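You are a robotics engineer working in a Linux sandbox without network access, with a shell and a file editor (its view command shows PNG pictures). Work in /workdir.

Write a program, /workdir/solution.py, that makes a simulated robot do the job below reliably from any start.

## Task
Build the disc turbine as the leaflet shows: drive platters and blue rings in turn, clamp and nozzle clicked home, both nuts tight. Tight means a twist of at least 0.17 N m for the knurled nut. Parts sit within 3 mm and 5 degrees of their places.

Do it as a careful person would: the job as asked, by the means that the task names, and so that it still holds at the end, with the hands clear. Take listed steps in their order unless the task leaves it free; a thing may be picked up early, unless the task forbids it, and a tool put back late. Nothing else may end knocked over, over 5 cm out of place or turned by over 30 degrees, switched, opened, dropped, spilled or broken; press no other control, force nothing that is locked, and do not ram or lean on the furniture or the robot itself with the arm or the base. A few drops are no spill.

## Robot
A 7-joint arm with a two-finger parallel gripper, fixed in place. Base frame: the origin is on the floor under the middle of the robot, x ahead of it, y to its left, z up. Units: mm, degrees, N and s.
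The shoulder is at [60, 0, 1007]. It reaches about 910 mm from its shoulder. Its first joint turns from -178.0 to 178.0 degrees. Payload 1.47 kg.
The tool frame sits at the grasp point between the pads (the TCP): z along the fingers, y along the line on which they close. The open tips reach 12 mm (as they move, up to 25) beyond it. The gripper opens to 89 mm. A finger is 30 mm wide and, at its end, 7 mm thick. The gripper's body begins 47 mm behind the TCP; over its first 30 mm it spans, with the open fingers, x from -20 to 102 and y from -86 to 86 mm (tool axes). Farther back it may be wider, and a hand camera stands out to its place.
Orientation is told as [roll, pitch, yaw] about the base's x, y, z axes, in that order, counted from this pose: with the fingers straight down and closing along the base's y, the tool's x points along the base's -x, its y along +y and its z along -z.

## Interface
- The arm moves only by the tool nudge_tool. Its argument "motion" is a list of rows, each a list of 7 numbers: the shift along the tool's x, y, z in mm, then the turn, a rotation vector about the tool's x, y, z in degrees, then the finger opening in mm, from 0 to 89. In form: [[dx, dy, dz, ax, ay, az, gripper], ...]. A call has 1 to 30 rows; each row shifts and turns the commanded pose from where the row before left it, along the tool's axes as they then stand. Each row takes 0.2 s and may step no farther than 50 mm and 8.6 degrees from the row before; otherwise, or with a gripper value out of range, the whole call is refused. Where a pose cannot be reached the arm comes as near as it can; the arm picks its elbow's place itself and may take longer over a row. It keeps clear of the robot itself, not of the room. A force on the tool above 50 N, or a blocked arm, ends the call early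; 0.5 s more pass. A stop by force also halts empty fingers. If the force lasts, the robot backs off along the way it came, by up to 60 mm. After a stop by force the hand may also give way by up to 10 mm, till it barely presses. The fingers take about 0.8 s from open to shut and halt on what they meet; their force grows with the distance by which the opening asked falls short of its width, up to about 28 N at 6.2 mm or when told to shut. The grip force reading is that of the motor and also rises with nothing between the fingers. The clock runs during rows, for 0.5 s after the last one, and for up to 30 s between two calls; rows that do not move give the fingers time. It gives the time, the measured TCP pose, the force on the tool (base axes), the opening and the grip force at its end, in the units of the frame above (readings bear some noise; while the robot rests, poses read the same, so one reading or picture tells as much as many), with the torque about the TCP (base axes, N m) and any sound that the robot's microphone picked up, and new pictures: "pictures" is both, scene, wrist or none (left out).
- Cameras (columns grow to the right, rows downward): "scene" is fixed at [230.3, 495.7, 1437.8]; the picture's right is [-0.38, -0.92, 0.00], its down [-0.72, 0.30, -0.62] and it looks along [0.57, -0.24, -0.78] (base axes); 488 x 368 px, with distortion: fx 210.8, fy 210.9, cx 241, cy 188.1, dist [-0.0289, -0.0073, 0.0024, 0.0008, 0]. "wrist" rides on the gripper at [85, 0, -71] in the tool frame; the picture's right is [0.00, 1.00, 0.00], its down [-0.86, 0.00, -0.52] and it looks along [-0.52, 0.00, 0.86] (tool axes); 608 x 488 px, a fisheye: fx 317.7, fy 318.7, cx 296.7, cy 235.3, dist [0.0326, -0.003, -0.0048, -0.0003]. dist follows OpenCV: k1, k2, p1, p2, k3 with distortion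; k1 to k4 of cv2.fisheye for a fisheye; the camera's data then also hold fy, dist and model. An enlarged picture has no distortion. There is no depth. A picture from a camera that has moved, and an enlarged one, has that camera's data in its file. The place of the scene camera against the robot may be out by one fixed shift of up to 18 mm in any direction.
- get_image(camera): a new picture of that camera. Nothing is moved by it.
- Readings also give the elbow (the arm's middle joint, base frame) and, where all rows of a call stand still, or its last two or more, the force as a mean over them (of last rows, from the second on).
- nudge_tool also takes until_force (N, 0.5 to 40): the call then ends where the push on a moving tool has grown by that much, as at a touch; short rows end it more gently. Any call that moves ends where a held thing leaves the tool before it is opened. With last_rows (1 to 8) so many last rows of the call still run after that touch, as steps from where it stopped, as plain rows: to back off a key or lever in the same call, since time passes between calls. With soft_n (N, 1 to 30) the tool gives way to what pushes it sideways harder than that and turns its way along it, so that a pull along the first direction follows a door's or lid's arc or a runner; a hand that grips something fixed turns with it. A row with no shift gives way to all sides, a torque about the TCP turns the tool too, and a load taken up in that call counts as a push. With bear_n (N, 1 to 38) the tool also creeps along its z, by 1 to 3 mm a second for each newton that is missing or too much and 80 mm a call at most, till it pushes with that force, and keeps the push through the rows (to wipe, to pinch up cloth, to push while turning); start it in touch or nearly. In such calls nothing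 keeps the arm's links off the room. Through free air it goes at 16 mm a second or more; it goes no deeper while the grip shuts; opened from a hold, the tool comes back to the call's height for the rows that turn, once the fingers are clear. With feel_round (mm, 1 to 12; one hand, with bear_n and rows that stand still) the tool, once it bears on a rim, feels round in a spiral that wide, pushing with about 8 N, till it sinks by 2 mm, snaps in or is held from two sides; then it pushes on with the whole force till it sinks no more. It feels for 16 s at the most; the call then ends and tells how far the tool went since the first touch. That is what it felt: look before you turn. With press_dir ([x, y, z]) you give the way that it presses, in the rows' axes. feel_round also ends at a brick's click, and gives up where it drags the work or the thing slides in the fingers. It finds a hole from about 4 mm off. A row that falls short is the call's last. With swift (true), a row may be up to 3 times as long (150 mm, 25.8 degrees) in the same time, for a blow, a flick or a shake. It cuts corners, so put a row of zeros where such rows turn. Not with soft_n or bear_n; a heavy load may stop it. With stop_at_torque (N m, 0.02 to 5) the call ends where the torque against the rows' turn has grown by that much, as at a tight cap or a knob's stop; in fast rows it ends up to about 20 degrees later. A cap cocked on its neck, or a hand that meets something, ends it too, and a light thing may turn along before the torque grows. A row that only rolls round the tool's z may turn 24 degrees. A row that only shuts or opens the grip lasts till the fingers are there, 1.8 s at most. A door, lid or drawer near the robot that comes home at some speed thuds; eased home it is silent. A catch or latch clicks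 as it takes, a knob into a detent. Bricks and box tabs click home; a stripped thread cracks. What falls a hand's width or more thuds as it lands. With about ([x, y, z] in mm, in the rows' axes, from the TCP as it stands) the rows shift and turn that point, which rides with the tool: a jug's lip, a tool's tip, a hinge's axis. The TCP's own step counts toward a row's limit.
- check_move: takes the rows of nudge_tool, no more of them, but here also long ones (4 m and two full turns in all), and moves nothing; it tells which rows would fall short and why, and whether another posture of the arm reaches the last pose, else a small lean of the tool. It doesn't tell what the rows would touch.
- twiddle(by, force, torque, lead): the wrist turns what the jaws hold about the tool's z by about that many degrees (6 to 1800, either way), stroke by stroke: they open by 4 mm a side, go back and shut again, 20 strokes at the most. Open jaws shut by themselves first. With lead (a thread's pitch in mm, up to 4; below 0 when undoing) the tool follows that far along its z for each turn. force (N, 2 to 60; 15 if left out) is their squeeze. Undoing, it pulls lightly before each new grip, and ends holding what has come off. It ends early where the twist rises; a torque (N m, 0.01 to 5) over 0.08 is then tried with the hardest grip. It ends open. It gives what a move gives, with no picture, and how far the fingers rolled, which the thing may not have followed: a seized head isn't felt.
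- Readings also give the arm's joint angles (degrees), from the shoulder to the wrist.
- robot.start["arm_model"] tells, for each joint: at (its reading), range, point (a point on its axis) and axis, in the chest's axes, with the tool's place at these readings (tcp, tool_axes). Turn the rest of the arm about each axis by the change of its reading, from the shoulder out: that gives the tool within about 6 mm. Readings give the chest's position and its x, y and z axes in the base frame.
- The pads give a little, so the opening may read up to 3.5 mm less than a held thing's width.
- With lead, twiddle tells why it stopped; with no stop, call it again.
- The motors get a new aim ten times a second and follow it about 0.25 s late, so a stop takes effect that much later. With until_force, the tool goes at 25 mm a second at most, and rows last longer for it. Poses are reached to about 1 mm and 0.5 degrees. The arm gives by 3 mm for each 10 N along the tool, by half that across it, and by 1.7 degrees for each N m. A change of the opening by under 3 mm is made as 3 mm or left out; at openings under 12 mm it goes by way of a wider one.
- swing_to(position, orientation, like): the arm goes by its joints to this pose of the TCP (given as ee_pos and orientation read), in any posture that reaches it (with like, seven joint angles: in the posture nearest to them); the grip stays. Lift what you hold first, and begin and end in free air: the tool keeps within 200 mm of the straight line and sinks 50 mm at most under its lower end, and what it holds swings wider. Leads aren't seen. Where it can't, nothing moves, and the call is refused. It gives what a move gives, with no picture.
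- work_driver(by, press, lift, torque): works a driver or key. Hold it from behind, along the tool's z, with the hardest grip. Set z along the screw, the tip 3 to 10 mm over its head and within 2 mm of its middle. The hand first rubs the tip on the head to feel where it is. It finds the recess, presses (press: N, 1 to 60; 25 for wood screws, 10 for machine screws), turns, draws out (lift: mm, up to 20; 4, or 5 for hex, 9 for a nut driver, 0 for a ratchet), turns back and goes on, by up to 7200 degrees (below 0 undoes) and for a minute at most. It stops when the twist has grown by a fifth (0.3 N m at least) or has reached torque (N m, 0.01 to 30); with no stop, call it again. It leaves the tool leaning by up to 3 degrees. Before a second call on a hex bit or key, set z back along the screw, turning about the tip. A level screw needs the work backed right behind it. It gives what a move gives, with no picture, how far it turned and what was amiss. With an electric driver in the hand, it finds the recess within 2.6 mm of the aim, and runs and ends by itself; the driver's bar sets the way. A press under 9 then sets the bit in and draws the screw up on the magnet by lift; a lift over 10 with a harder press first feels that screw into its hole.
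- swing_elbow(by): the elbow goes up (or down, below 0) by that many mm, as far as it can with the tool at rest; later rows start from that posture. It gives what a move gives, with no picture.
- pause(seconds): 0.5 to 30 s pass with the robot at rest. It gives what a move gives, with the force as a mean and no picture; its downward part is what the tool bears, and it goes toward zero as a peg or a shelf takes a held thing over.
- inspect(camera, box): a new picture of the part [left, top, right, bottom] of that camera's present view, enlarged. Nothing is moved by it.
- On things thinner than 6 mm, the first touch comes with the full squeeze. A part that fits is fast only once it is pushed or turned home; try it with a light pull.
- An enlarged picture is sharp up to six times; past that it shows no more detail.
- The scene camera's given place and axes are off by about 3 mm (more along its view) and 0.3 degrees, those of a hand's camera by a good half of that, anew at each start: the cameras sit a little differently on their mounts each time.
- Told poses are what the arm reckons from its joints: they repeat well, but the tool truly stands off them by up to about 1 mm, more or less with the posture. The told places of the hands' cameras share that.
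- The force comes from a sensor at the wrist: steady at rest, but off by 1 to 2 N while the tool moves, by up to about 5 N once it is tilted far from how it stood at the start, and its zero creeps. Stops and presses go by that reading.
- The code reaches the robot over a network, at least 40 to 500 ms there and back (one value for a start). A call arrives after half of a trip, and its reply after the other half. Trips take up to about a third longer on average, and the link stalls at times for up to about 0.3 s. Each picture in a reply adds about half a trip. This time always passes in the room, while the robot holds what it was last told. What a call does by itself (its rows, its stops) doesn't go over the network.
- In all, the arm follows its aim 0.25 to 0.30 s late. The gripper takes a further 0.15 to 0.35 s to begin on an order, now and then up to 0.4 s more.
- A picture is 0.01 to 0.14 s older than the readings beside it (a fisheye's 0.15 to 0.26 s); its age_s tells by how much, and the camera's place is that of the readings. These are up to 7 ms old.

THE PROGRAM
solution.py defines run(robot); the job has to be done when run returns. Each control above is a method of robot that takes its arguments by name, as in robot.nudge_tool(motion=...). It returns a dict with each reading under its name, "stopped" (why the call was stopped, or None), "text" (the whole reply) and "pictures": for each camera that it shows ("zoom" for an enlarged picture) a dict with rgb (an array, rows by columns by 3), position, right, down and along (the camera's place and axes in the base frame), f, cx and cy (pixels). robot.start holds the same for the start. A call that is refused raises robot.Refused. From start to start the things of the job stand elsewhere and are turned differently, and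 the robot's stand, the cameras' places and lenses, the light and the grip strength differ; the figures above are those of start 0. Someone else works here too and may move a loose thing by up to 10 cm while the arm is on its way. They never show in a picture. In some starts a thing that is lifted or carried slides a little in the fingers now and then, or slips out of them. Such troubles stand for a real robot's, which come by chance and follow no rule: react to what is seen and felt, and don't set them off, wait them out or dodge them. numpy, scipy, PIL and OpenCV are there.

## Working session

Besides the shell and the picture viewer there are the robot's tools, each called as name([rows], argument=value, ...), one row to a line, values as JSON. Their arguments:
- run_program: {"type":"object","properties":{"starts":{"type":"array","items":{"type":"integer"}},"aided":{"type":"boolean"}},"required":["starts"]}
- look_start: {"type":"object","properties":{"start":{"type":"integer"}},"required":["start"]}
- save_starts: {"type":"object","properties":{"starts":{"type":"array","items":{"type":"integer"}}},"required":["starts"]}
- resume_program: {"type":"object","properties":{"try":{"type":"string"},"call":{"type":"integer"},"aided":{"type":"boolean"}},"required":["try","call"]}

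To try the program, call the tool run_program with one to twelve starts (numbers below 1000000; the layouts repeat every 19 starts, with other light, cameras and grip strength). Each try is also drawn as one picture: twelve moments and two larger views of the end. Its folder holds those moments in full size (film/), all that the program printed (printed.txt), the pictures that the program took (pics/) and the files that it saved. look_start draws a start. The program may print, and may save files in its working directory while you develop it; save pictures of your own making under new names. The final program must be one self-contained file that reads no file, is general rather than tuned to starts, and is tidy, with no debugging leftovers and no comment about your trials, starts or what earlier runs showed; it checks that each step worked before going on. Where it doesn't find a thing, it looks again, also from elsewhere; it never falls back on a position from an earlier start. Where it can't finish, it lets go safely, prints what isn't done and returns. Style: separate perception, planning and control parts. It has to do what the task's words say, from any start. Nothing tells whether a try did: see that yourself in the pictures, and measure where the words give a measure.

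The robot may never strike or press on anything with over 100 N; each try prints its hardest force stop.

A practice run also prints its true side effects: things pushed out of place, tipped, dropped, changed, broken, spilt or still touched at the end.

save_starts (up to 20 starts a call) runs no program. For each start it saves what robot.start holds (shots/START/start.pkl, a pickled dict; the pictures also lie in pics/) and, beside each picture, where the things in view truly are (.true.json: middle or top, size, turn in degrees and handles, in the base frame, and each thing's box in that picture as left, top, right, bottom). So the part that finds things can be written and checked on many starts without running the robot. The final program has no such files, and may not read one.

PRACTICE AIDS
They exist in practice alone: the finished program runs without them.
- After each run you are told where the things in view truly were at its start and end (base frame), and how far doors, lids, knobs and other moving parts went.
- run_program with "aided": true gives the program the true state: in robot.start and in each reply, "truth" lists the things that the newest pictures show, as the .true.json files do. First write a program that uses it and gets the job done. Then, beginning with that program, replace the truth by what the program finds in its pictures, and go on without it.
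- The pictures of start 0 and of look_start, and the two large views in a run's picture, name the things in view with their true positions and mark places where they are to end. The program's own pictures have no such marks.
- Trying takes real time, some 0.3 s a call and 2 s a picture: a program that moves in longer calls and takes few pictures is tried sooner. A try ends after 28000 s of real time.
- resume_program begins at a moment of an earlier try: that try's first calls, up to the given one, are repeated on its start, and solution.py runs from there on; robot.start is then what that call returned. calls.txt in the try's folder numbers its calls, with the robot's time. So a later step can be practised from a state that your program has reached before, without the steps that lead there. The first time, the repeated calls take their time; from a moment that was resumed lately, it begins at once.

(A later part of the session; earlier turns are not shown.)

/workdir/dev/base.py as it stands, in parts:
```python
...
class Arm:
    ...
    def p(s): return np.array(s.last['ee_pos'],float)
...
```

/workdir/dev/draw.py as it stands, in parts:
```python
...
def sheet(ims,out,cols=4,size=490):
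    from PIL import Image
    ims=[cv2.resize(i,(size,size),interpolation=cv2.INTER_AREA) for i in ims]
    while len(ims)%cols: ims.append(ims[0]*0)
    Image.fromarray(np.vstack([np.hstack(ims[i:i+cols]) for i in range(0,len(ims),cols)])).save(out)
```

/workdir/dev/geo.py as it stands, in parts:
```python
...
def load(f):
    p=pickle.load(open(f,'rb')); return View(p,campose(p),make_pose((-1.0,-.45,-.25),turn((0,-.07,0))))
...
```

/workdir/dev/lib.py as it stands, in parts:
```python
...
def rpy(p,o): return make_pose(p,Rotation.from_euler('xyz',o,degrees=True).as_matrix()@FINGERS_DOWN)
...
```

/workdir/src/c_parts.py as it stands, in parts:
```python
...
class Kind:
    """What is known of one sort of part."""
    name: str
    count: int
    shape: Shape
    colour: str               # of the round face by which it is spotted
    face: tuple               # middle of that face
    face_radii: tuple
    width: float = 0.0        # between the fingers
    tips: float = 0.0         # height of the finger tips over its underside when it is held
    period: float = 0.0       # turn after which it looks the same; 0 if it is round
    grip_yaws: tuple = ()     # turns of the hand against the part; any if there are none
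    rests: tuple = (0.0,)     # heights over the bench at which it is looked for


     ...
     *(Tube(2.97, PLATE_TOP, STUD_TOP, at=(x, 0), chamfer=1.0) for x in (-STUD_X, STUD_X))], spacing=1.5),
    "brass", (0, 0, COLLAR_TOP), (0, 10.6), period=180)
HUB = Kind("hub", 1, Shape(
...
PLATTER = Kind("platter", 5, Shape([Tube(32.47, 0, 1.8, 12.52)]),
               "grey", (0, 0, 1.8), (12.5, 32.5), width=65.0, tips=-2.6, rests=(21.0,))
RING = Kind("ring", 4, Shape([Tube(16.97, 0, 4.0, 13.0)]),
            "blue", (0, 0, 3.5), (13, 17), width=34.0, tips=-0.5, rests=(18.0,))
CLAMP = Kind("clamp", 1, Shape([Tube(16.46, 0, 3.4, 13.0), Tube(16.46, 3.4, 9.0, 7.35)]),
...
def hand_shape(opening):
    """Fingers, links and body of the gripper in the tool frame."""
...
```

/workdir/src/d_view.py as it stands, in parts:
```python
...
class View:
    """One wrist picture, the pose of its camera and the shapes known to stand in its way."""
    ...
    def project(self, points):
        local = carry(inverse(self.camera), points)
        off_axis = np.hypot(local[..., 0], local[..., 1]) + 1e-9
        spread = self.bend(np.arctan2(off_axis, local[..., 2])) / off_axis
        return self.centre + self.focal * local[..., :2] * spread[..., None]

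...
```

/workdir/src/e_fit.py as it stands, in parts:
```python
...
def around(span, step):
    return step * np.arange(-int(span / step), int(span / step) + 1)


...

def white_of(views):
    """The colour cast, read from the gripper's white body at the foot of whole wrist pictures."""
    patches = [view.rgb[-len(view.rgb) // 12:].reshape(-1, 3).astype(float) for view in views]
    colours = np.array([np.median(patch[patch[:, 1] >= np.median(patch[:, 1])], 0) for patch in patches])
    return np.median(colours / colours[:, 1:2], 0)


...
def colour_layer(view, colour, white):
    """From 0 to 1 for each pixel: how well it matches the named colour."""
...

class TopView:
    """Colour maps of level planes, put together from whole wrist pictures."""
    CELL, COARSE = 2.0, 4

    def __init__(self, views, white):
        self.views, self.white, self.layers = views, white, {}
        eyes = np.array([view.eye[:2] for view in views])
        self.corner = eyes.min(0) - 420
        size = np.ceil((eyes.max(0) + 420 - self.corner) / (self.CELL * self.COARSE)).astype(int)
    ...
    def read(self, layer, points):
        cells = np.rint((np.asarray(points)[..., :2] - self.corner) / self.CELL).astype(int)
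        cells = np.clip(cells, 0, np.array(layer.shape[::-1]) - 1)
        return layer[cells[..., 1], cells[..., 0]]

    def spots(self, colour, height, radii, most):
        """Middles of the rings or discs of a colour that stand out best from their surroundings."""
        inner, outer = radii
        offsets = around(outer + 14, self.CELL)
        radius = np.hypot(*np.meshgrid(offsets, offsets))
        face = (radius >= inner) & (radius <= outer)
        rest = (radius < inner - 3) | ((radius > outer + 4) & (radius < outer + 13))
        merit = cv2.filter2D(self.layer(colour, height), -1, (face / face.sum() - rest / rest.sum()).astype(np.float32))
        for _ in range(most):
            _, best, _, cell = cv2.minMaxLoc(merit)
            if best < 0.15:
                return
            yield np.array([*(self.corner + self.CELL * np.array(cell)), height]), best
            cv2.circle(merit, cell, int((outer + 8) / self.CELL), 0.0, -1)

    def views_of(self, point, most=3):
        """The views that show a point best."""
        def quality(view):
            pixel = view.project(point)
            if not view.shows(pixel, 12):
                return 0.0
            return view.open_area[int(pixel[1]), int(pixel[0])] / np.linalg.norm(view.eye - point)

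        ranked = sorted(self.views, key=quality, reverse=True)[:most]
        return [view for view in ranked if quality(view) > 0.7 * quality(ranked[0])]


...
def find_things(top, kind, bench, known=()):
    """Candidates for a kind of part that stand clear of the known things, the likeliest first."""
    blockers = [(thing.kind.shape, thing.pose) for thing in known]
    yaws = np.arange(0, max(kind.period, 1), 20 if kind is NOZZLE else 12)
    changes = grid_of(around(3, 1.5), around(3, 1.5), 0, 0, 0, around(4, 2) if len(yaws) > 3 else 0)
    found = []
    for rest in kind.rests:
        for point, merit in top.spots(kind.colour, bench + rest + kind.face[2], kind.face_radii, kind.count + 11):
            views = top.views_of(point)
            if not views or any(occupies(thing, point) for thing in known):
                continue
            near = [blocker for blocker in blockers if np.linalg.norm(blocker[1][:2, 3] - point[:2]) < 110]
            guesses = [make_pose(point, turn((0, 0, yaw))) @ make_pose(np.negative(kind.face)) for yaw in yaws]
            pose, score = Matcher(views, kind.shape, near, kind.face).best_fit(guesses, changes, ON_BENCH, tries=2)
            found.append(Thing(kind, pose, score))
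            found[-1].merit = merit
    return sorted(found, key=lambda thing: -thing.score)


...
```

```bash
cd /workdir && cat dev/lib.py dev/draw.py dev/tsurvey.py dev/base.py dev/e3.py dev/mont.py
```

```text
import sys,pickle,glob,time,os
for f in sorted(glob.glob('/workdir/src/[a-y]_*.py')): exec(compile(open(f).read(),f,'exec'))
from PIL import Image
def rpy(p,o): return make_pose(p,Rotation.from_euler('xyz',o,degrees=True).as_matrix()@FINGERS_DOWN)
exec(open('/workdir/dev/draw.py').read())
def overlay(v,items,scale=1,crop=False,blockers=(),text=''):
    im=cv2.resize(v.rgb,None,fx=scale,fy=scale,interpolation=cv2.INTER_CUBIC); al=[np.zeros((0,2))]
    for k,(sh,po) in enumerate(items):
        _,px,_=v.edges_of(sh,po,blockers); al.append(px)
        for u in px: cv2.circle(im,(int(((u[0]+.5)*scale-.5)*16),int(((u[1]+.5)*scale-.5)*16)),12,(0,255,0),-1,cv2.LINE_AA,4)
    al=np.vstack(al)
    if crop and len(al):
        c=(al.min(0)+al.max(0))/2*scale; h=int((al.max(0)-al.min(0)).max()*.62*scale)+10
        im=cv2.getRectSubPix(im,(2*h,2*h),tuple(map(float,c)))
    if text:
        im=cv2.resize(im,(640,640),interpolation=cv2.INTER_AREA); cv2.putText(im,text,(4,22),0,.7,(255,0,255),2)
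    return im
def sheet(ims,out,cols=4,size=490):
    from PIL import Image
    ims=[cv2.resize(i,(size,size),interpolation=cv2.INTER_AREA) for i in ims]
    while len(ims)%cols: ims.append(ims[0]*0)
    Image.fromarray(np.vstack([np.hstack(ims[i:i+cols]) for i in range(0,len(ims),cols)])).save(out)
exec(open('dev/lib.py').read())
ims=[]
for f in sorted(glob.glob('runs/007*/survey.pkl')):
    P=pickle.load(open(f,'rb')); t0=time.time()
    V=[View.of(p,np.eye(4),[(hand_shape(89),rpy(*p['tool']))]) for p in P]
    T={(t['name'].split()[-1],*t['centre'][:2]):t for p in P for t in p['truth']}
    top=TopView(V,white_of(V)); known=[]; print(f,top.white.round(3))
    for k in KINDS:
        c=find_things(top,k,740,known); known+=c[:k.count]
        def err(t):
            p=carry(t.pose,(0,-9.5 if k is CASING else 0,0))
            return min([np.hypot(p[0]-x,p[1]-y) for n,x,y in T if n==k.name]+[999])
        print('  ',k.name,' '.join(f'{t.score:.2f}/{t.merit:.2f}'+(f'({err(t):.1f})' if err(t)<9 else 'X') for t in c[:k.count+2]))
    print('   time',time.time()-t0)
    ims.append(cv2.cvtColor((top.layer('bench',740)*255).astype(np.uint8),cv2.COLOR_GRAY2RGB))
sheet(ims,'pics/m.png',3,600)
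import numpy as np, cv2, pickle, json
from PIL import Image
from scipy.spatial.transform import Rotation as Rot
R0=np.diag([-1.,1.,-1.])
def rpy2R(o): return Rot.from_euler('xyz',o,degrees=True).as_matrix()@R0
def R2rpy(R): return Rot.from_matrix(R@R0.T).as_euler('xyz',degrees=True)
class Arm:
    def __init__(s,robot):
        s.r=robot; s.last=robot.start; s.g=89.
    @property
    def p(s): return np.array(s.last['ee_pos'],float)
    @property
    def R(s): return rpy2R(s.last['orientation'])
    def rows(s,p,R,step=45,astep=8,g=None):
        p0,Ra=s.p,s.R
        rv=Rot.from_matrix(Ra.T@R).as_rotvec()
        n=int(max(1,np.ceil(np.linalg.norm(p-p0)/step),np.ceil(np.degrees(np.linalg.norm(rv))/astep)))
        out=[]
        for i in range(n):
            Ri=Ra@Rot.from_rotvec(rv*i/n).as_matrix()
            out.append([*map(float,Ri.T@(p-p0)/n),*map(float,np.degrees(rv/n)),float(s.g)])
        return out
    def go(s,p,R=None,step=45,**kw):
        p=np.array(p,float); R=s.R if R is None else R
        rows=s.rows(p,R,step)
        for i in range(0,len(rows),30):
            s.last=s.r.nudge_tool(motion=rows[i:i+30],**kw)
            if s.last['stopped']: print('STOP',s.last['stopped']); break
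        return s.last
    def grip(s,g,**kw):
        s.g=g; s.last=s.r.nudge_tool(motion=[[0,0,0,0,0,0,g]],**kw); return s.last
def save(name,pic):
    Image.fromarray(pic['rgb']).save(name+'.png'); pickle.dump(pic,open(name+'.pkl','wb'))
def project(pic,P):
    P=np.atleast_2d(np.asarray(P,float))-pic['position']
    x,y,z=P@pic['right'],P@pic['down'],P@pic['along']
    fy=pic.get('fy',pic['f'])
    if pic.get('model')=='fisheye':
        r=np.hypot(x,y)+1e-9; th=np.arctan2(r,z); k=pic['dist']
        td=th*(1+k[0]*th**2+k[1]*th**4+k[2]*th**6+k[3]*th**8)
        return np.c_[pic['cx']+pic['f']*td*x/r,pic['cy']+fy*td*y/r]
    return np.c_[pic['cx']+pic['f']*x/z,pic['cy']+fy*y/z]
def zoom(robot,pic,P,half):
    u,v=project(pic,P)[0]
    h=half/np.linalg.norm(np.array(P)-pic['position'])*pic['f']
    r=robot.inspect(camera='wrist',box=[max(0,int(u-h)),max(0,int(v-h)),min(608,int(u+h)),min(488,int(v+h))])
    print(r['text'])
    return r['pictures']['zoom']
def run(robot):
    a=Arm(robot)
    T={}
    def pose(az):
        c=np.radians(az); return np.array([60+490*np.cos(c),490*np.sin(c),950]),[0,10,az-90]
    azs=list(range(100,-61,-20))
    p,o=pose(azs[0]); 
    if robot.start['ee_pos'][1]<100: azs=azs[::-1]
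    p,o=pose(azs[0])
    a.last=robot.swing_to(position=list(map(float,p)),orientation=o,like=[azs[0],0,0,110,0,70,-90]); print(a.last['joint angles'])
    P=[]
    for az in azs:
        p,o=pose(az)
        r=a.last=robot.nudge_tool(motion=a.rows(p,rpy2R(o))+[[0,0,0,0,0,0,89]]*2,pictures='wrist')
        w=r['pictures']['wrist']; w['tool']=(r['ee_pos'],r['orientation']); w['truth']=r['truth']; P.append(w)
    print(a.last['joint angles'])
    pickle.dump(P,open('survey.pkl','wb'))
import sys
from PIL import Image, ImageDraw
# usage: mont.py out cols size rot files...
out,cols,size,rot=sys.argv[1],int(sys.argv[2]),int(sys.argv[3]),int(sys.argv[4]); fs=sys.argv[5:]
ims=[Image.open(f).convert('RGB').rotate(rot) for f in fs]
ims=[i.resize((size,int(size*i.height/i.width)),Image.LANCZOS) for i in ims]
h=max(i.height for i in ims); rows=(len(ims)+cols-1)//cols
W=Image.new('RGB',(size*cols,h*rows))
for k,(i,f) in enumerate(zip(ims,fs)):
    ImageDraw.Draw(i).text((3,3),'/'.join(f.split('/')[-2:]),fill=(255,0,255))
    W.paste(i,(size*(k%cols),h*(k//cols)))
W.save(out)
```

View /workdir/start0/pics/000_wrist.png

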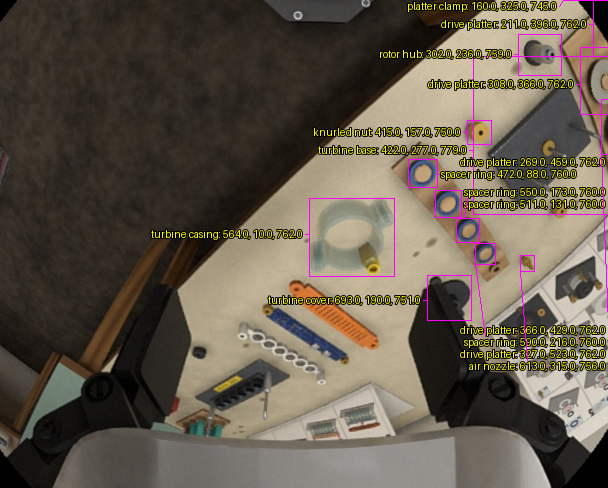

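```bash
cd /workdir && ls runs/006_start0 runs/007_start0 runs/007_start0/pics shots/0 shots/0/pics pics; python3 -c "
import json
for t in json.load(open('shots/0/pics/000_scene.true.json')): print(t)
" 2>&1 | head -40; cat tab.py
```

```text
pics:
allscene.png
m.png
m2.png

runs/006_start0:
base_w0.pkl
base_w0.png
base_w1.pkl
base_w1.png
base_w2.pkl
base_w2.png
base_w3.pkl
base_w3.png
base_w4.pkl
base_w4.png
base_w5.pkl
base_w5.png
base_z0.pkl
base_z0.png
base_z1.pkl
base_z1.png
base_z2.pkl
base_z2.png
base_z3.pkl
base_z3.png
base_z4.pkl
base_z4.png
base_z5.pkl
base_z5.png
calls.txt
casing_w0.pkl
casing_w0.png
casing_w1.pkl
casing_w1.png
casing_w2.pkl
casing_w2.png
casing_w3.pkl
casing_w3.png
casing_z0.pkl
casing_z0.png
casing_z1.pkl
casing_z1.png
casing_z2.pkl
casing_z2.png
casing_z3.pkl
casing_z3.png
clamp_w0.pkl
clamp_w0.png
clamp_w1.pkl
clamp_w1.png
clamp_w2.pkl
clamp_w2.png
clamp_w3.pkl
clamp_w3.png
clamp_z0.pkl
clamp_z0.png
clamp_z1.pkl
clamp_z1.png
clamp_z2.pkl
clamp_z2.png
clamp_z3.pkl
clamp_z3.png
cover_w0.pkl
cover_w0.png
cover_w1.pkl
cover_w1.png
cover_w2.pkl
cover_w2.png
cover_w3.pkl
cover_w3.png
cover_z0.pkl
cover_z0.png
cover_z1.pkl
cover_z1.png
cover_z2.pkl
cover_z2.png
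cover_z3.pkl
cover_z3.png
film
film.png
hub_w0.pkl
hub_w0.png
hub_w1.pkl
hub_w1.png
hub_w2.pkl
hub_w2.png
hub_w3.pkl
hub_w3.png
hub_z0.pkl
hub_z0.png
hub_z1.pkl
hub_z1.png
hub_z2.pkl
hub_z2.png
hub_z3.pkl
hub_z3.png
nozzle_w0.pkl
nozzle_w0.png
nozzle_w1.pkl
nozzle_w1.png
nozzle_w2.pkl
nozzle_w2.png
nozzle_w3.pkl
nozzle_w3.png
nozzle_z0.pkl
nozzle_z0.png
nozzle_z1.pkl
nozzle_z1.png
nozzle_z2.pkl
nozzle_z2.png
nozzle_z3.pkl
nozzle_z3.png
nut_w0.pkl
nut_w0.png
nut_w1.pkl
nut_w1.png
nut_w2.pkl
nut_w2.png
nut_w3.pkl
nut_w3.png
nut_z0.pkl
nut_z0.png
nut_z1.pkl
nut_z1.png
nut_z2.pkl
nut_z2.png
nut_z3.pkl
nut_z3.png
pics
platter_w0.pkl
platter_w0.png
platter_w1.pkl
platter_w1.png
platter_w2.pkl
platter_w2.png
platter_w3.pkl
platter_w3.png
platter_z0.pkl
platter_z0.png
platter_z1.pkl
platter_z1.png
platter_z2.pkl
platter_z2.png
platter_z3.pkl
platter_z3.png
printed.txt
ring_w0.pkl
ring_w0.png
ring_w1.pkl
ring_w1.png
ring_w2.pkl
ring_w2.png
ring_w3.pkl
ring_w3.png
ring_z0.pkl
ring_z0.png
ring_z1.pkl
ring_z1.png
ring_z2.pkl
ring_z2.png
ring_z3.pkl
ring_z3.png
solution.py

runs/007_start0:
calls.txt
film
film.png
pics
printed.txt
solution.py
survey.pkl

runs/007_start0/pics:
000_scene.json
000_scene.png
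000_wrist.json
000_wrist.png
002_wrist.json
002_wrist.png
003_wrist.json
003_wrist.png
005_wrist.json
005_wrist.png
006_wrist.json
006_wrist.png
007_wrist.json
007_wrist.png
009_wrist.json
009_wrist.png
010_wrist.json
010_wrist.png
011_wrist.json
011_wrist.png
013_wrist.json
013_wrist.png

shots/0:
pics
start.pkl

shots/0/pics:
000_scene.json
000_scene.png
000_scene.true.json
000_wrist.json
000_wrist.png
000_wrist.true.json
time_s
things
import json,pickle,numpy as np
for s in range(19):
    d=pickle.load(open(f'shots/{s}/start.pkl','rb'))
    t=json.load(open(f'shots/{s}/pics/000_scene.true.json'))['things']
    p=d['pictures']['scene']
    print('==',s,d['ee_pos'],d['orientation'],d['joint angles'],d['chest position'],p['position'],p['along'],p['f'],p['rgb'].shape, d['pictures']['wrist']['f'], d['pictures']['wrist']['rgb'].shape)
    for x in t:
        if x['name'] in('drive platter','spacer ring'): continue
        print('   ',x['name'],x['centre'],x['size'],x['yaw'],x['tilt'],x['foot_top_z'], {k:v for k,v in x.items() if k not in('name','centre','size','yaw','tilt','foot_top_z','box')})
    for n in ('drive platter','spacer ring'):
        print('   ',n,[x['centre'] for x in t if x['name']==n],[x['size'] for x in t if x['name']==n][:1])
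```

```bash
cd /workdir && python3 dev/mont.py pics/m.png 5 380 180 runs/006_start0/{base_z1,hub_z1,platter_z1,ring_z1,clamp_z1,casing_z1,nozzle_z1,cover_z1,nut_z1,base_w1}.png; python3 -c "
import json
for t in json.load(open('shots/0/pics/000_scene.true.json'))['things']: print(t)
" 2>&1 | head -40; cat runs/007_start0/calls.txt
```

```text
{'name': 'turbine base', 'centre': [422.0, 277.0, 779.0], 'size': [160.0, 110.0, 79.0], 'yaw': 137.0, 'tilt': 0, 'foot_top_z': [740.0, 819.0], 'box': [255, 226, 299, 282]}
{'name': 'rotor hub', 'centre': [302.0, 236.0, 759.0], 'size': [34.0, 34.0, 38.0], 'yaw': 17.0, 'tilt': 0, 'foot_top_z': [740.0, 778.0], 'box': [301, 276, 314, 289]}
{'name': 'drive platter', 'centre': [211.0, 396.0, 762.0], 'size': [65.0, 65.0, 2.0], 'yaw': -42.0, 'tilt': 0, 'foot_top_z': [761.0, 763.0], 'box': [264, 324, 290, 354]}
{'name': 'spacer ring', 'centre': [472.0, 88.0, 760.0], 'size': [34.0, 34.0, 4.0], 'yaw': -43.0, 'tilt': 0, 'foot_top_z': [758.0, 762.0], 'box': [312, 216, 322, 224]}
{'name': 'drive platter', 'centre': [308.0, 366.0, 762.0], 'size': [65.0, 65.0, 2.0], 'yaw': -42.0, 'tilt': 0, 'foot_top_z': [761.0, 763.0], 'box': [260, 285, 281, 310]}
{'name': 'spacer ring', 'centre': [511.0, 131.0, 760.0], 'size': [34.0, 34.0, 4.0], 'yaw': -43.0, 'tilt': 0, 'foot_top_z': [758.0, 762.0], 'box': [297, 211, 306, 220]}
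{'name': 'drive platter', 'centre': [269.0, 459.0, 762.0], 'size': [65.0, 65.0, 2.0], 'yaw': -42.0, 'tilt': 0, 'foot_top_z': [761.0, 763.0], 'box': [234, 313, 258, 340]}
{'name': 'spacer ring', 'centre': [550.0, 173.0, 760.0], 'size': [34.0, 34.0, 4.0], 'yaw': -43.0, 'tilt': 0, 'foot_top_z': [758.0, 762.0], 'box': [281, 207, 291, 215]}
{'name': 'drive platter', 'centre': [366.0, 429.0, 762.0], 'size': [65.0, 65.0, 2.0], 'yaw': -42.0, 'tilt': 0, 'foot_top_z': [761.0, 763.0], 'box': [231, 275, 254, 298]}
{'name': 'spacer ring', 'centre': [590.0, 216.0, 760.0], 'size': [34.0, 34.0, 4.0], 'yaw': -43.0, 'tilt': 0, 'foot_top_z': [758.0, 762.0], 'box': [267, 202, 275, 211]}
{'name': 'drive platter', 'centre': [327.0, 523.0, 762.0], 'size': [65.0, 65.0, 2.0], 'yaw': -42.0, 'tilt': 0, 'foot_top_z': [761.0, 763.0], 'box': [205, 301, 228, 327]}
{'name': 'turbine casing', 'centre': [564.0, 10.0, 762.0], 'size': [122.0, 99.0, 45.0], 'yaw': 130.0, 'tilt': 0, 'foot_top_z': [740.0, 785.0], 'box': [307, 182, 335, 210]}
{'name': 'turbine cover', 'centre': [693.0, 190.0, 751.0], 'size': [124.0, 80.0, 22.0], 'yaw': -138.0, 'tilt': 0, 'foot_top_z': [740.0, 762.0], 'box': [251, 179, 279, 195]}
{'name': 'platter clamp', 'centre': [160.0, 325.0, 745.0], 'size': [33.0, 33.0, 9.0], 'yaw': 163.0, 'tilt': 0, 'foot_top_z': [740.0, 749.0], 'box': [302, 340, 315, 356]}
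{'name': 'air nozzle', 'centre': [613.0, 315.0, 756.0], 'size': [16.0, 14.0, 32.0], 'yaw': 18.0, 'tilt': 0, 'foot_top_z': [740.0, 772.0]}
{'name': 'knurled nut', 'centre': [415.0, 157.0, 750.0], 'size': [23.0, 23.0, 21.0], 'yaw': 125.0, 'tilt': 0, 'foot_top_z': [740.0, 761.0], 'box': [306, 237, 313, 244]}
1 3.5 s swing_to
2 4.8 s nudge_tool
3 6.7 s nudge_tool
4 8.6 s nudge_tool
5 10.5 s nudge_tool
6 12.4 s nudge_tool
7 14.3 s nudge_tool
8 16.3 s nudge_tool
9 18.2 s nudge_tool
10 20.1 s nudge_tool
```

View /workdir/pics/m.png

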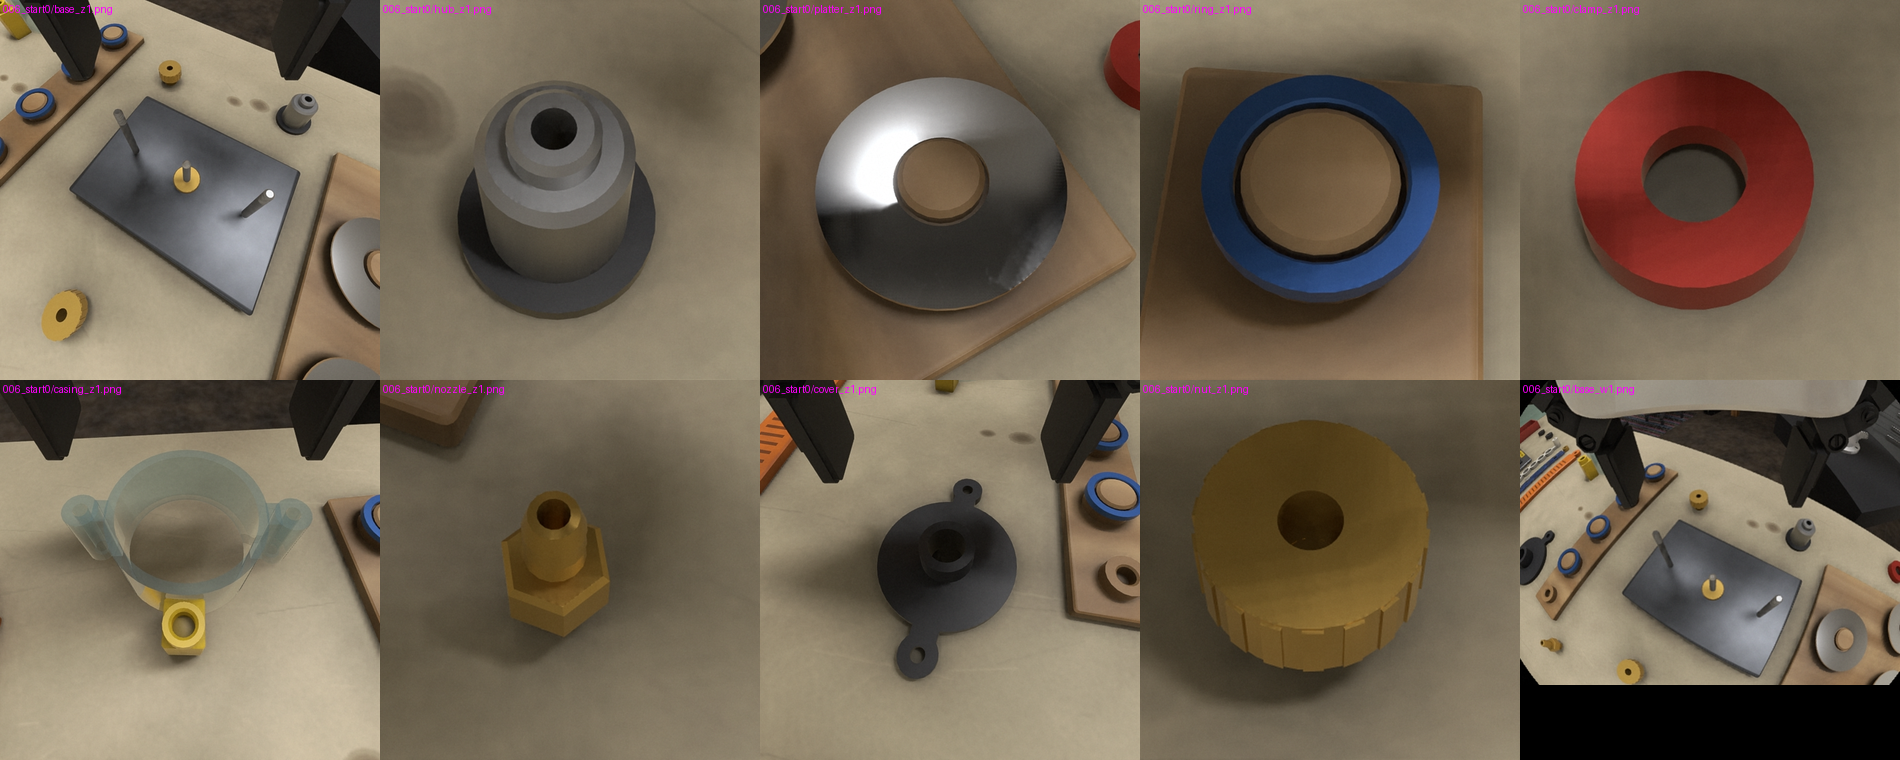

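```bash
cd /workdir && cat > dev/t2.py <<'E'
exec(open('dev/lib.py').read())
ims=[]
for f in sorted(glob.glob('runs/007*/survey.pkl')):
    P=pickle.load(open(f,'rb')); t0=time.time()
    V=[View.of(p,np.eye(4),[(hand_shape(89),rpy(*p['tool']))]) for p in P]
    T={(t['name'].split()[-1],*t['centre'][:2]):t for p in P for t in p['truth']}
    top=TopView(V,white_of(V))
    print(f)
    for v in V[::2]:
        patch=v.rgb[-len(v.rgb)//12:].reshape(-1,3); w=np.median(patch[patch[:,1]>=np.median(patch[:,1])],0)
        b=colour_layer(v,'bench',top.white)*v.open_area>0.9
        print('   white',w,'bench g pct',np.percentile(v.rgb[...,1][b],[1,10,50,90,99]) if b.any() else None, 'all',np.percentile(v.rgb[...,1][v.open_area>.9],[10,50,80]))
    for k in (BASE,HUB,NOZZLE):
        xy=[np.array([x,y]) for n,x,y in T if n==k.name][0]
        sp=list(top.spots(k.colour,740+k.face[2],k.face_radii,40))
        print('  ',k.name,[(i,round(m,2),round(np.linalg.norm(p[:2]-xy),1)) for i,(p,m) in enumerate(sp) if np.linalg.norm(p[:2]-xy)<15],len(sp))
        v=top.views_of(np.r_[xy,760])[0]; u=v.project(np.r_[xy,760])
        ims.append(cv2.resize(cv2.getRectSubPix(v.rgb,(90,90),tuple(map(float,u))),(300,300),interpolation=cv2.INTER_CUBIC))
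sheet(ims,'pics/m.png',6,300)
E
python3 dev/t2.py
```

```text
runs/007_start0/survey.pkl
   white [164. 159. 151.] bench g pct [29. 35. 44. 51. 58.] all [21. 41. 48.]
   white [183. 176. 165.] bench g pct [111. 156. 176. 198. 202.] all [ 30.  48. 173.]
   white [186. 180. 172.] bench g pct [105. 141. 171. 184. 195.] all [ 43. 154. 177.]
   white [163. 157. 150.] bench g pct [101. 131. 165. 176. 182.] all [ 46. 156. 189.]
   white [128. 122. 115.] bench g pct [101.41 135.   167.   186.   192.  ] all [ 28.  75. 190.]
   base [(17, 0.53, np.float64(2.7))] 40
   hub [] 40
   nozzle [(2, 0.89, np.float64(0.5))] 40
runs/007_start1/survey.pkl
   white [130. 123. 113.] bench g pct [ 99. 130. 180. 188. 190.] all [ 22.  50. 193.]
   white [146. 141. 132.] bench g pct [ 92. 120. 148. 167. 174.] all [ 39. 120. 165.]
   white [156. 150. 140.] bench g pct [ 97. 124. 148. 160. 169.] all [ 33. 114. 150.]
   white [177. 171. 159.] bench g pct [ 52.  53.  60. 184. 189.] all [27. 48. 61.]
   white [160. 155. 146.] bench g pct [32. 40. 49. 57. 63.] all [26. 48. 54.]
   base [(3, 0.75, np.float64(6.6))] 40
   hub [(10, 0.45, np.float64(0.3))] 40
   nozzle [(4, 0.79, np.float64(1.7))] 40
runs/007_start15/survey.pkl
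   white [170. 157. 145.] bench g pct [44. 49. 58. 69. 84.] all [27. 56. 69.]
   white [190. 174. 162.] bench g pct [126. 170. 212. 233. 237.] all [ 33.  66. 218.]
   white [210. 192. 178.] bench g pct [112. 142. 192. 213. 220.] all [ 54. 153. 200.]
   white [234. 214. 197.] bench g pct [133. 172. 204. 219. 229.] all [ 60. 196. 211.]
   white [222. 204. 185.] bench g pct [134. 181. 206. 222. 227.] all [ 44.  66. 205.]
   base [(1, 0.77, np.float64(5.8))] 40
   hub [(16, 0.49, np.float64(4.5))] 40
   nozzle [(7, 0.66, np.float64(3.0))] 40
runs/007_start17/survey.pkl
   white [191. 192. 179.] bench g pct [40. 50. 63. 75. 86.] all [31. 60. 71.]
   white [186. 186. 170.] bench g pct [130. 167. 196. 210. 217.] all [ 40.  67. 192.]
   white [183. 184. 171.] bench g pct [123. 152. 185. 199. 210.] all [ 57. 164. 191.]
   white [168. 168. 156.] bench g pct [108. 136. 184. 198. 208.] all [ 59. 175. 203.]
   white [142. 142. 127.] bench g pct [ 99. 131. 180. 194. 203.] all [ 34.  88. 188.]
   base [(7, 0.68, np.float64(2.5))] 40
   hub [(11, 0.43, np.float64(0.6))] 40
   nozzle [(2, 0.83, np.float64(7.4))] 40
runs/007_start6/survey.pkl
   white [104. 100.  95.] bench g pct [ 89. 110. 136. 159. 165.] all [ 22.  75. 172.]
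   white [135. 131. 125.] bench g pct [ 84. 109. 142. 151. 157.] all [ 35. 127. 149.]
   white [157. 152. 144.] bench g pct [ 94. 122. 147. 163. 173.] all [ 33. 135. 156.]
   white [152. 147. 137.] bench g pct [ 97. 137. 151. 170. 174.] all [ 23.  37. 150.]
   white [129. 125. 115.] bench g pct [24. 29. 37. 44. 49.] all [16. 35. 41.]
   base [(1, 0.78, np.float64(4.3))] 40
   hub [] 40
   nozzle [(1, 0.86, np.float64(3.2))] 40
runs/007_start8/survey.pkl
   white [156. 152. 136.] bench g pct [ 99. 138. 160. 175. 181.] all [ 41. 138. 164.]
   white [159. 156. 142.] bench g pct [ 92. 124. 150. 167. 176.] all [ 57. 139. 162.]
   white [144. 141. 129.] bench g pct [ 94. 116. 147. 160. 169.] all [ 55. 147. 177.]
   white [112. 109.  98.] bench g pct [ 83.43 114.   131.   153.   167.  ] all [ 27.  96. 155.]
   white [116. 113. 101.] bench g pct [ 52.  53. 166. 178. 182.] all [13. 34. 81.]
   base [(5, 0.71, np.float64(1.8))] 40
   hub [(20, 0.43, np.float64(9.8))] 40
   nozzle [(3, 0.8, np.float64(3.7))] 40
```

View /workdir/pics/m.png

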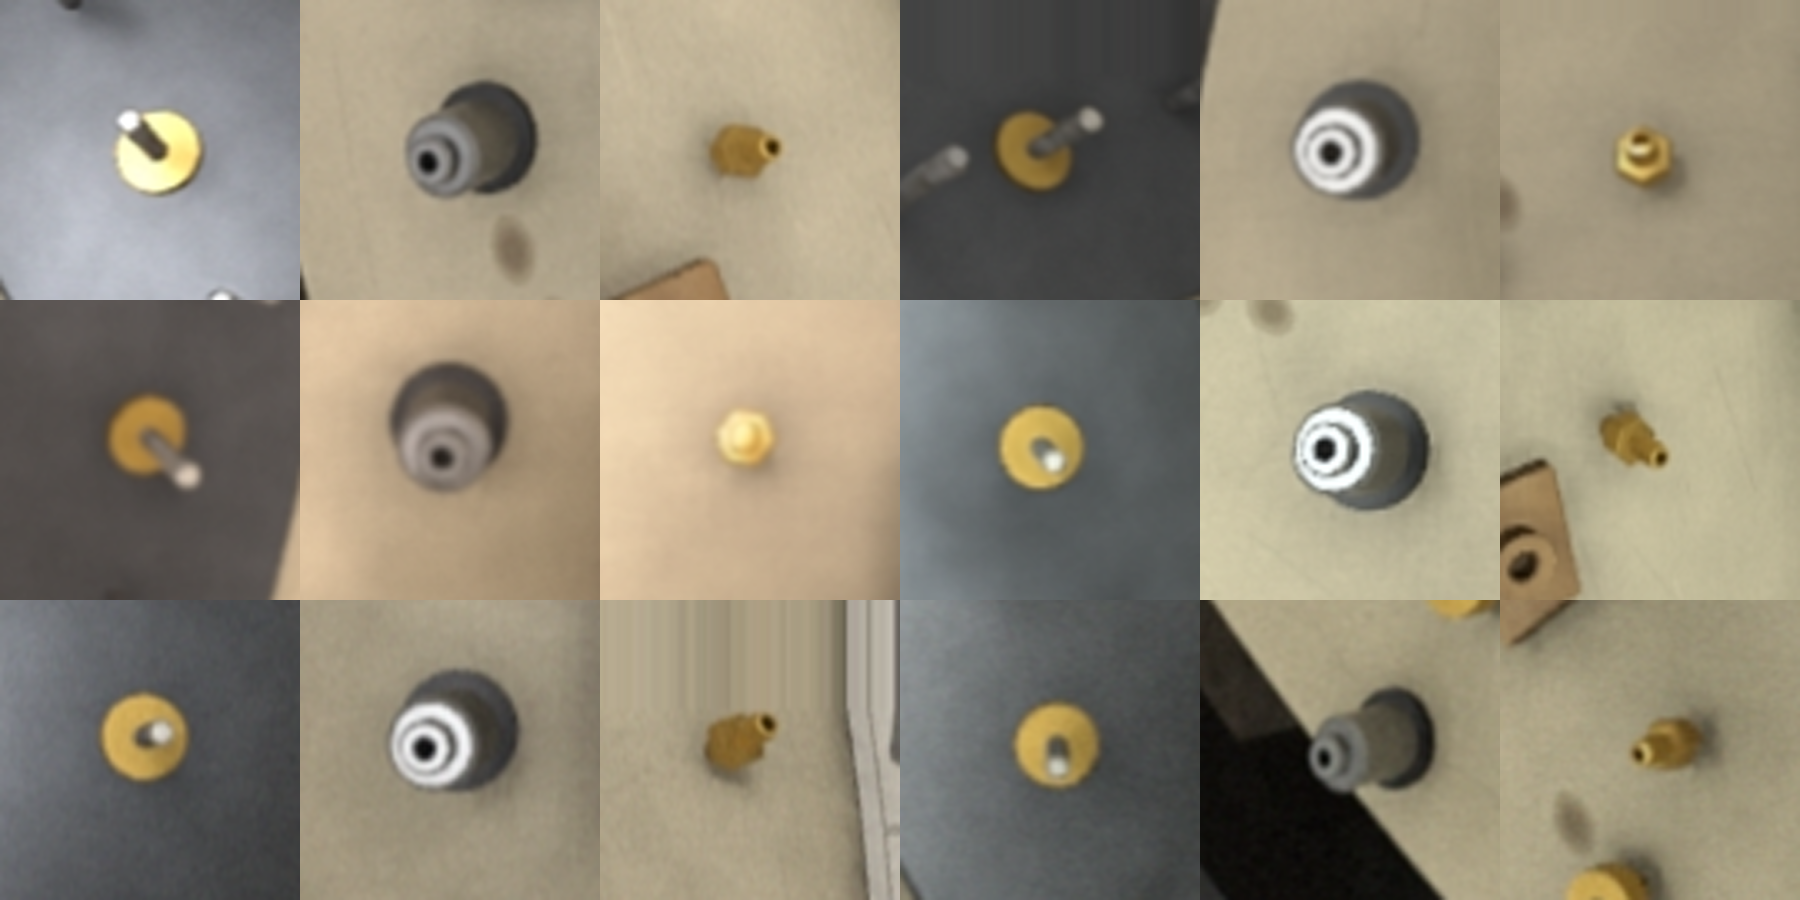

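```bash
cd /workdir && python3 - <<'E'
import re
p='src/e_fit.py'; s=open(p).read()
old=s[s.index('def white_of(views):'):s.index('class TopView:')]
new='''def body_colour(view):
    """The colour of the gripper's white body, which fills the foot of a whole wrist picture."""
    patch = view.rgb[-len(view.rgb) // 12:].reshape(-1, 3).astype(float)
    return np.median(patch[patch[:, 1] >= np.median(patch[:, 1])], 0)


def white_of(views):
    colours = np.array([body_colour(view) for view in views])
    return np.median(colours / colours[:, 1:2], 0)


def ramp(values, zero, one):
    return np.clip((values - zero) / (one - zero), 0, 1)


def colour_layer(view, colour, white):
    """From 0 to 1 for each pixel: how well it matches the named colour."""
    red, green, blue = cv2.split(np.log(view.rgb.astype(np.float32) / white.astype(np.float32) + 4))
    if colour == "red":
        return ramp(red - green, 0.3, 0.6) * ramp(green - blue, 0.5, 0.3)
    if colour == "blue":
        return ramp(blue - red, 0.1, 0.45)
    if colour == "brass":
        return ramp(green - blue - 0.5 * (red - green), 0.17, 0.38) * ramp(red - green, 0.5, 0.35)
    if colour == "grey":
        return ramp(red - blue, 0.2, -0.02)
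    if colour == "wood":
        return ramp(red - green, 0.1, 0.2) * ramp(red - green, 0.55, 0.4)
    shade = np.float32(np.log(body_colour(view)[1] + 4)) - green
    if colour == "dark":
        return ramp(shade, 0.1, 0.7) * ramp(np.abs(red - blue), 0.45, 0.25)
    warmth = cv2.blur(red - blue, (3, 3))
    return ramp(warmth, 0.04, 0.09) * ramp(warmth, 0.3, 0.24) * ramp(shade, 0.8, 0.5)


'''
s=s.replace(old,new)
old=s[s.index('    def spots(self'):s.index('    def views_of')]
new='''    def spots(self, kind, height, most):
        """Middles of the rings or discs that stand out from their ground most like the kind's face."""
        inner, outer = kind.face_radii
        offsets = around(outer + 14, self.CELL)
        radius = np.hypot(*np.meshgrid(offsets, offsets))
        face = (radius >= inner) & (radius <= outer)
        rest = (radius < inner - 3) | ((radius > outer + 4) & (radius < outer + 13))
        layer = self.layer(kind.colour, height) - 0.5 * self.layer(kind.ground, height)
        merit = cv2.filter2D(layer, -1, (face / face.sum() - rest / rest.sum()).astype(np.float32)) / 1.5
        for _ in range(most):
            _, best, _, cell = cv2.minMaxLoc(merit)
            if best < 0.15:
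                return
            yield np.array([*(self.corner + self.CELL * np.array(cell)), height]), best
            cv2.circle(merit, cell, int((outer + 8) / self.CELL), 0.0, -1)

'''
s=s.replace(old,new)
s=s.replace("top.spots(kind.colour, bench + rest + kind.face[2], kind.face_radii, kind.count + 11)","top.spots(kind, bench + rest + kind.face[2], kind.count + 11)")
open(p,'w').write(s)
p='src/c_parts.py'; s=open(p).read()
s=s.replace('''    rests: tuple = (0.0,) ''','''    ground: str = "bench"     # colour round its face
    rests: tuple = (0.0,) ''')
s=s.replace('(0, 10.6), period=180)','(0, 10.6), period=180, ground="grey")').replace('rests=(21.0,)','ground="wood", rests=(21.0,)').replace('rests=(18.0,)','ground="wood", rests=(18.0,)')
open(p,'w').write(s)
E
python3 dev/tsurvey.py
```

```text
runs/007_start0/survey.pkl [1.034 1.    0.95 ]
   base 0.44/0.63(1.4) 0.22/0.62X 0.19/0.65X
   casing 0.38/0.84(0.5) 0.17/0.42X 0.14/0.58X
   cover 0.71/0.78(1.7) 0.16/0.37X 0.15/0.35X
   platter 0.81/0.67(1.1) 0.75/0.68(1.3) 0.69/0.53(1.2) 0.68/0.62(1.5) 0.59/0.51(1.5) 0.19/0.30X 0.17/0.23X
   ring 0.60/0.74(1.4) 0.58/0.62(0.4) 0.58/0.68(1.1) 0.49/0.78(0.8) 0.18/0.16X 0.15/0.17X
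   clamp 0.76/0.93(1.3) 0.24/0.25X 0.18/0.23X
   hub 0.16/0.67X 0.15/0.42X 0.12/0.49X
   nut 0.62/0.94(1.2) 0.59/0.89(0.9) 0.22/0.55X 0.19/0.40X
   nozzle 0.31/0.91(0.9) 0.24/0.49X 0.21/0.82X
   time 12.424695014953613
runs/007_start1/survey.pkl [1.035 1.    0.933]
   base 0.50/0.80(3.4) 0.28/0.67X 0.22/0.50X
   casing 0.41/0.79(2.4) 0.14/0.41X 0.13/0.41X
   cover 0.69/0.84(2.2) 0.13/0.43X 0.12/0.31X
   platter 0.81/0.71(2.0) 0.79/0.70(2.6) 0.75/0.56(3.6) 0.72/0.60(1.5) 0.72/0.60(2.7) 0.17/0.28X 0.16/0.25X
   ring 0.60/0.67(1.4) 0.57/0.74(2.5) 0.52/0.75(3.7) 0.43/0.75(3.2) 0.14/0.18X 0.13/0.29X
   clamp 0.74/0.91(2.4) 0.35/0.24X 0.25/0.26X
   hub 0.47/0.53(1.7) 0.14/0.53X 0.13/0.61X
   nut 0.72/0.93(2.4) 0.60/0.87X 0.18/0.39X 0.14/0.40X
   nozzle 0.32/0.84(2.6) 0.19/0.57X 0.17/0.54X
   time 14.081542730331421
runs/007_start15/survey.pkl [1.092 1.    0.924]
   base 0.50/0.83(4.2) 0.17/0.54X 0.17/0.60X
   casing 0.39/0.73(2.3) 0.13/0.44X 0.12/0.43X
   cover 0.67/0.80(2.4) 0.17/0.32X 0.14/0.49X
   platter 0.83/0.69(4.2) 0.68/0.64(3.8) 0.67/0.59(4.0) 0.57/0.51(4.9) 0.47/0.64(4.1) 0.14/0.27X 0.12/0.25X
   ring 0.65/0.67(3.1) 0.63/0.75(3.0) 0.59/0.68(2.7) 0.47/0.73(2.9) 0.11/0.17X 0.11/0.21X
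   clamp 0.74/0.94(3.0) 0.33/0.27X 0.24/0.39X
   hub 0.43/0.60(3.0) 0.14/0.61X 0.14/0.46X
   nut 0.53/0.66X 0.51/0.59(3.6) 0.19/0.42X 0.17/0.43X
   nozzle 0.24/0.68(4.5) 0.22/0.60X 0.15/0.53X
   time 13.586422443389893
runs/007_start17/survey.pkl [0.995 1.    0.929]
   base 0.61/0.75(2.4) 0.23/0.65X 0.16/0.64X
   casing 0.44/0.76(1.9) 0.16/0.41X 0.14/0.51X
   cover 0.75/0.84(1.8) 0.14/0.42X 0.13/0.29X
   platter 0.85/0.64(1.9) 0.74/0.66(2.3) 0.70/0.60(2.4) 0.60/0.62(1.9) 0.57/0.51(1.9) 0.16/0.23X 0.12/0.24X
   ring 0.71/0.71(2.3) 0.70/0.69(2.2) 0.54/0.66(2.4) 0.51/0.68(2.7) 0.20/0.17X 0.17/0.18X
   clamp 0.72/0.92(2.5) 0.27/0.24X 0.21/0.23X
   hub 0.51/0.55(1.4) 0.14/0.42X 0.14/0.47X
   nut 0.74/0.96(3.4) 0.43/0.93X 0.19/0.44X 0.17/0.50X
   nozzle 0.28/0.84(3.5) 0.22/0.48X 0.21/0.47X
   time 11.806269645690918
runs/007_start6/survey.pkl [1.033 1.    0.947]
   base 0.57/0.83(3.8) 0.18/0.62X 0.16/0.60X
   casing 0.26/0.74(3.8) 0.12/0.44X 0.11/0.50X
   cover 0.64/0.81(4.1) 0.16/0.43X 0.13/0.32X
   platter 0.72/0.63(3.6) 0.71/0.70(3.5) 0.66/0.51(3.4) 0.64/0.65(3.4) 0.58/0.70(2.9) 0.15/0.25X 0.14/0.30X
   ring 0.70/0.71(3.3) 0.67/0.73(3.5) 0.62/0.71(3.7) 0.39/0.71(3.7) 0.21/0.19X 0.18/0.18X
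   clamp 0.79/0.94(4.4) 0.33/0.28X 0.23/0.23X
   hub 0.44/0.52(3.6) 0.18/0.70X 0.16/0.69X
   nut 0.61/0.86(3.9) 0.53/0.57(3.3) 0.17/0.40X 0.17/0.62X
   nozzle 0.23/0.87(3.3) 0.21/0.86X 0.20/0.55X
   time 13.400738716125488
runs/007_start8/survey.pkl [1.021 1.    0.908]
   base 0.58/0.77(1.9) 0.18/0.55X 0.15/0.66X
   casing 0.32/0.83(1.8) 0.14/0.51X 0.12/0.60X
   cover 0.67/0.84(2.0) 0.16/0.43X 0.14/0.33X
   platter 0.70/0.65(2.1) 0.67/0.60(2.2) 0.65/0.58(2.4) 0.62/0.62(2.4) 0.61/0.53(2.1) 0.13/0.24X 0.12/0.23X
   ring 0.75/0.64(1.4) 0.70/0.69(1.8) 0.63/0.68(1.5) 0.59/0.65(1.2) 0.13/0.16X 0.12/0.20X
   clamp 0.77/0.91(1.2) 0.19/0.24X 0.19/0.23X
   hub 0.17/0.60X 0.12/0.45X 0.11/0.44X
   nut 0.56/0.95(1.7) 0.43/0.80(2.7) 0.20/0.45X 0.18/0.47X
   nozzle 0.23/0.82(1.7) 0.17/0.56X 0.16/0.79X
   time 13.19027304649353
```

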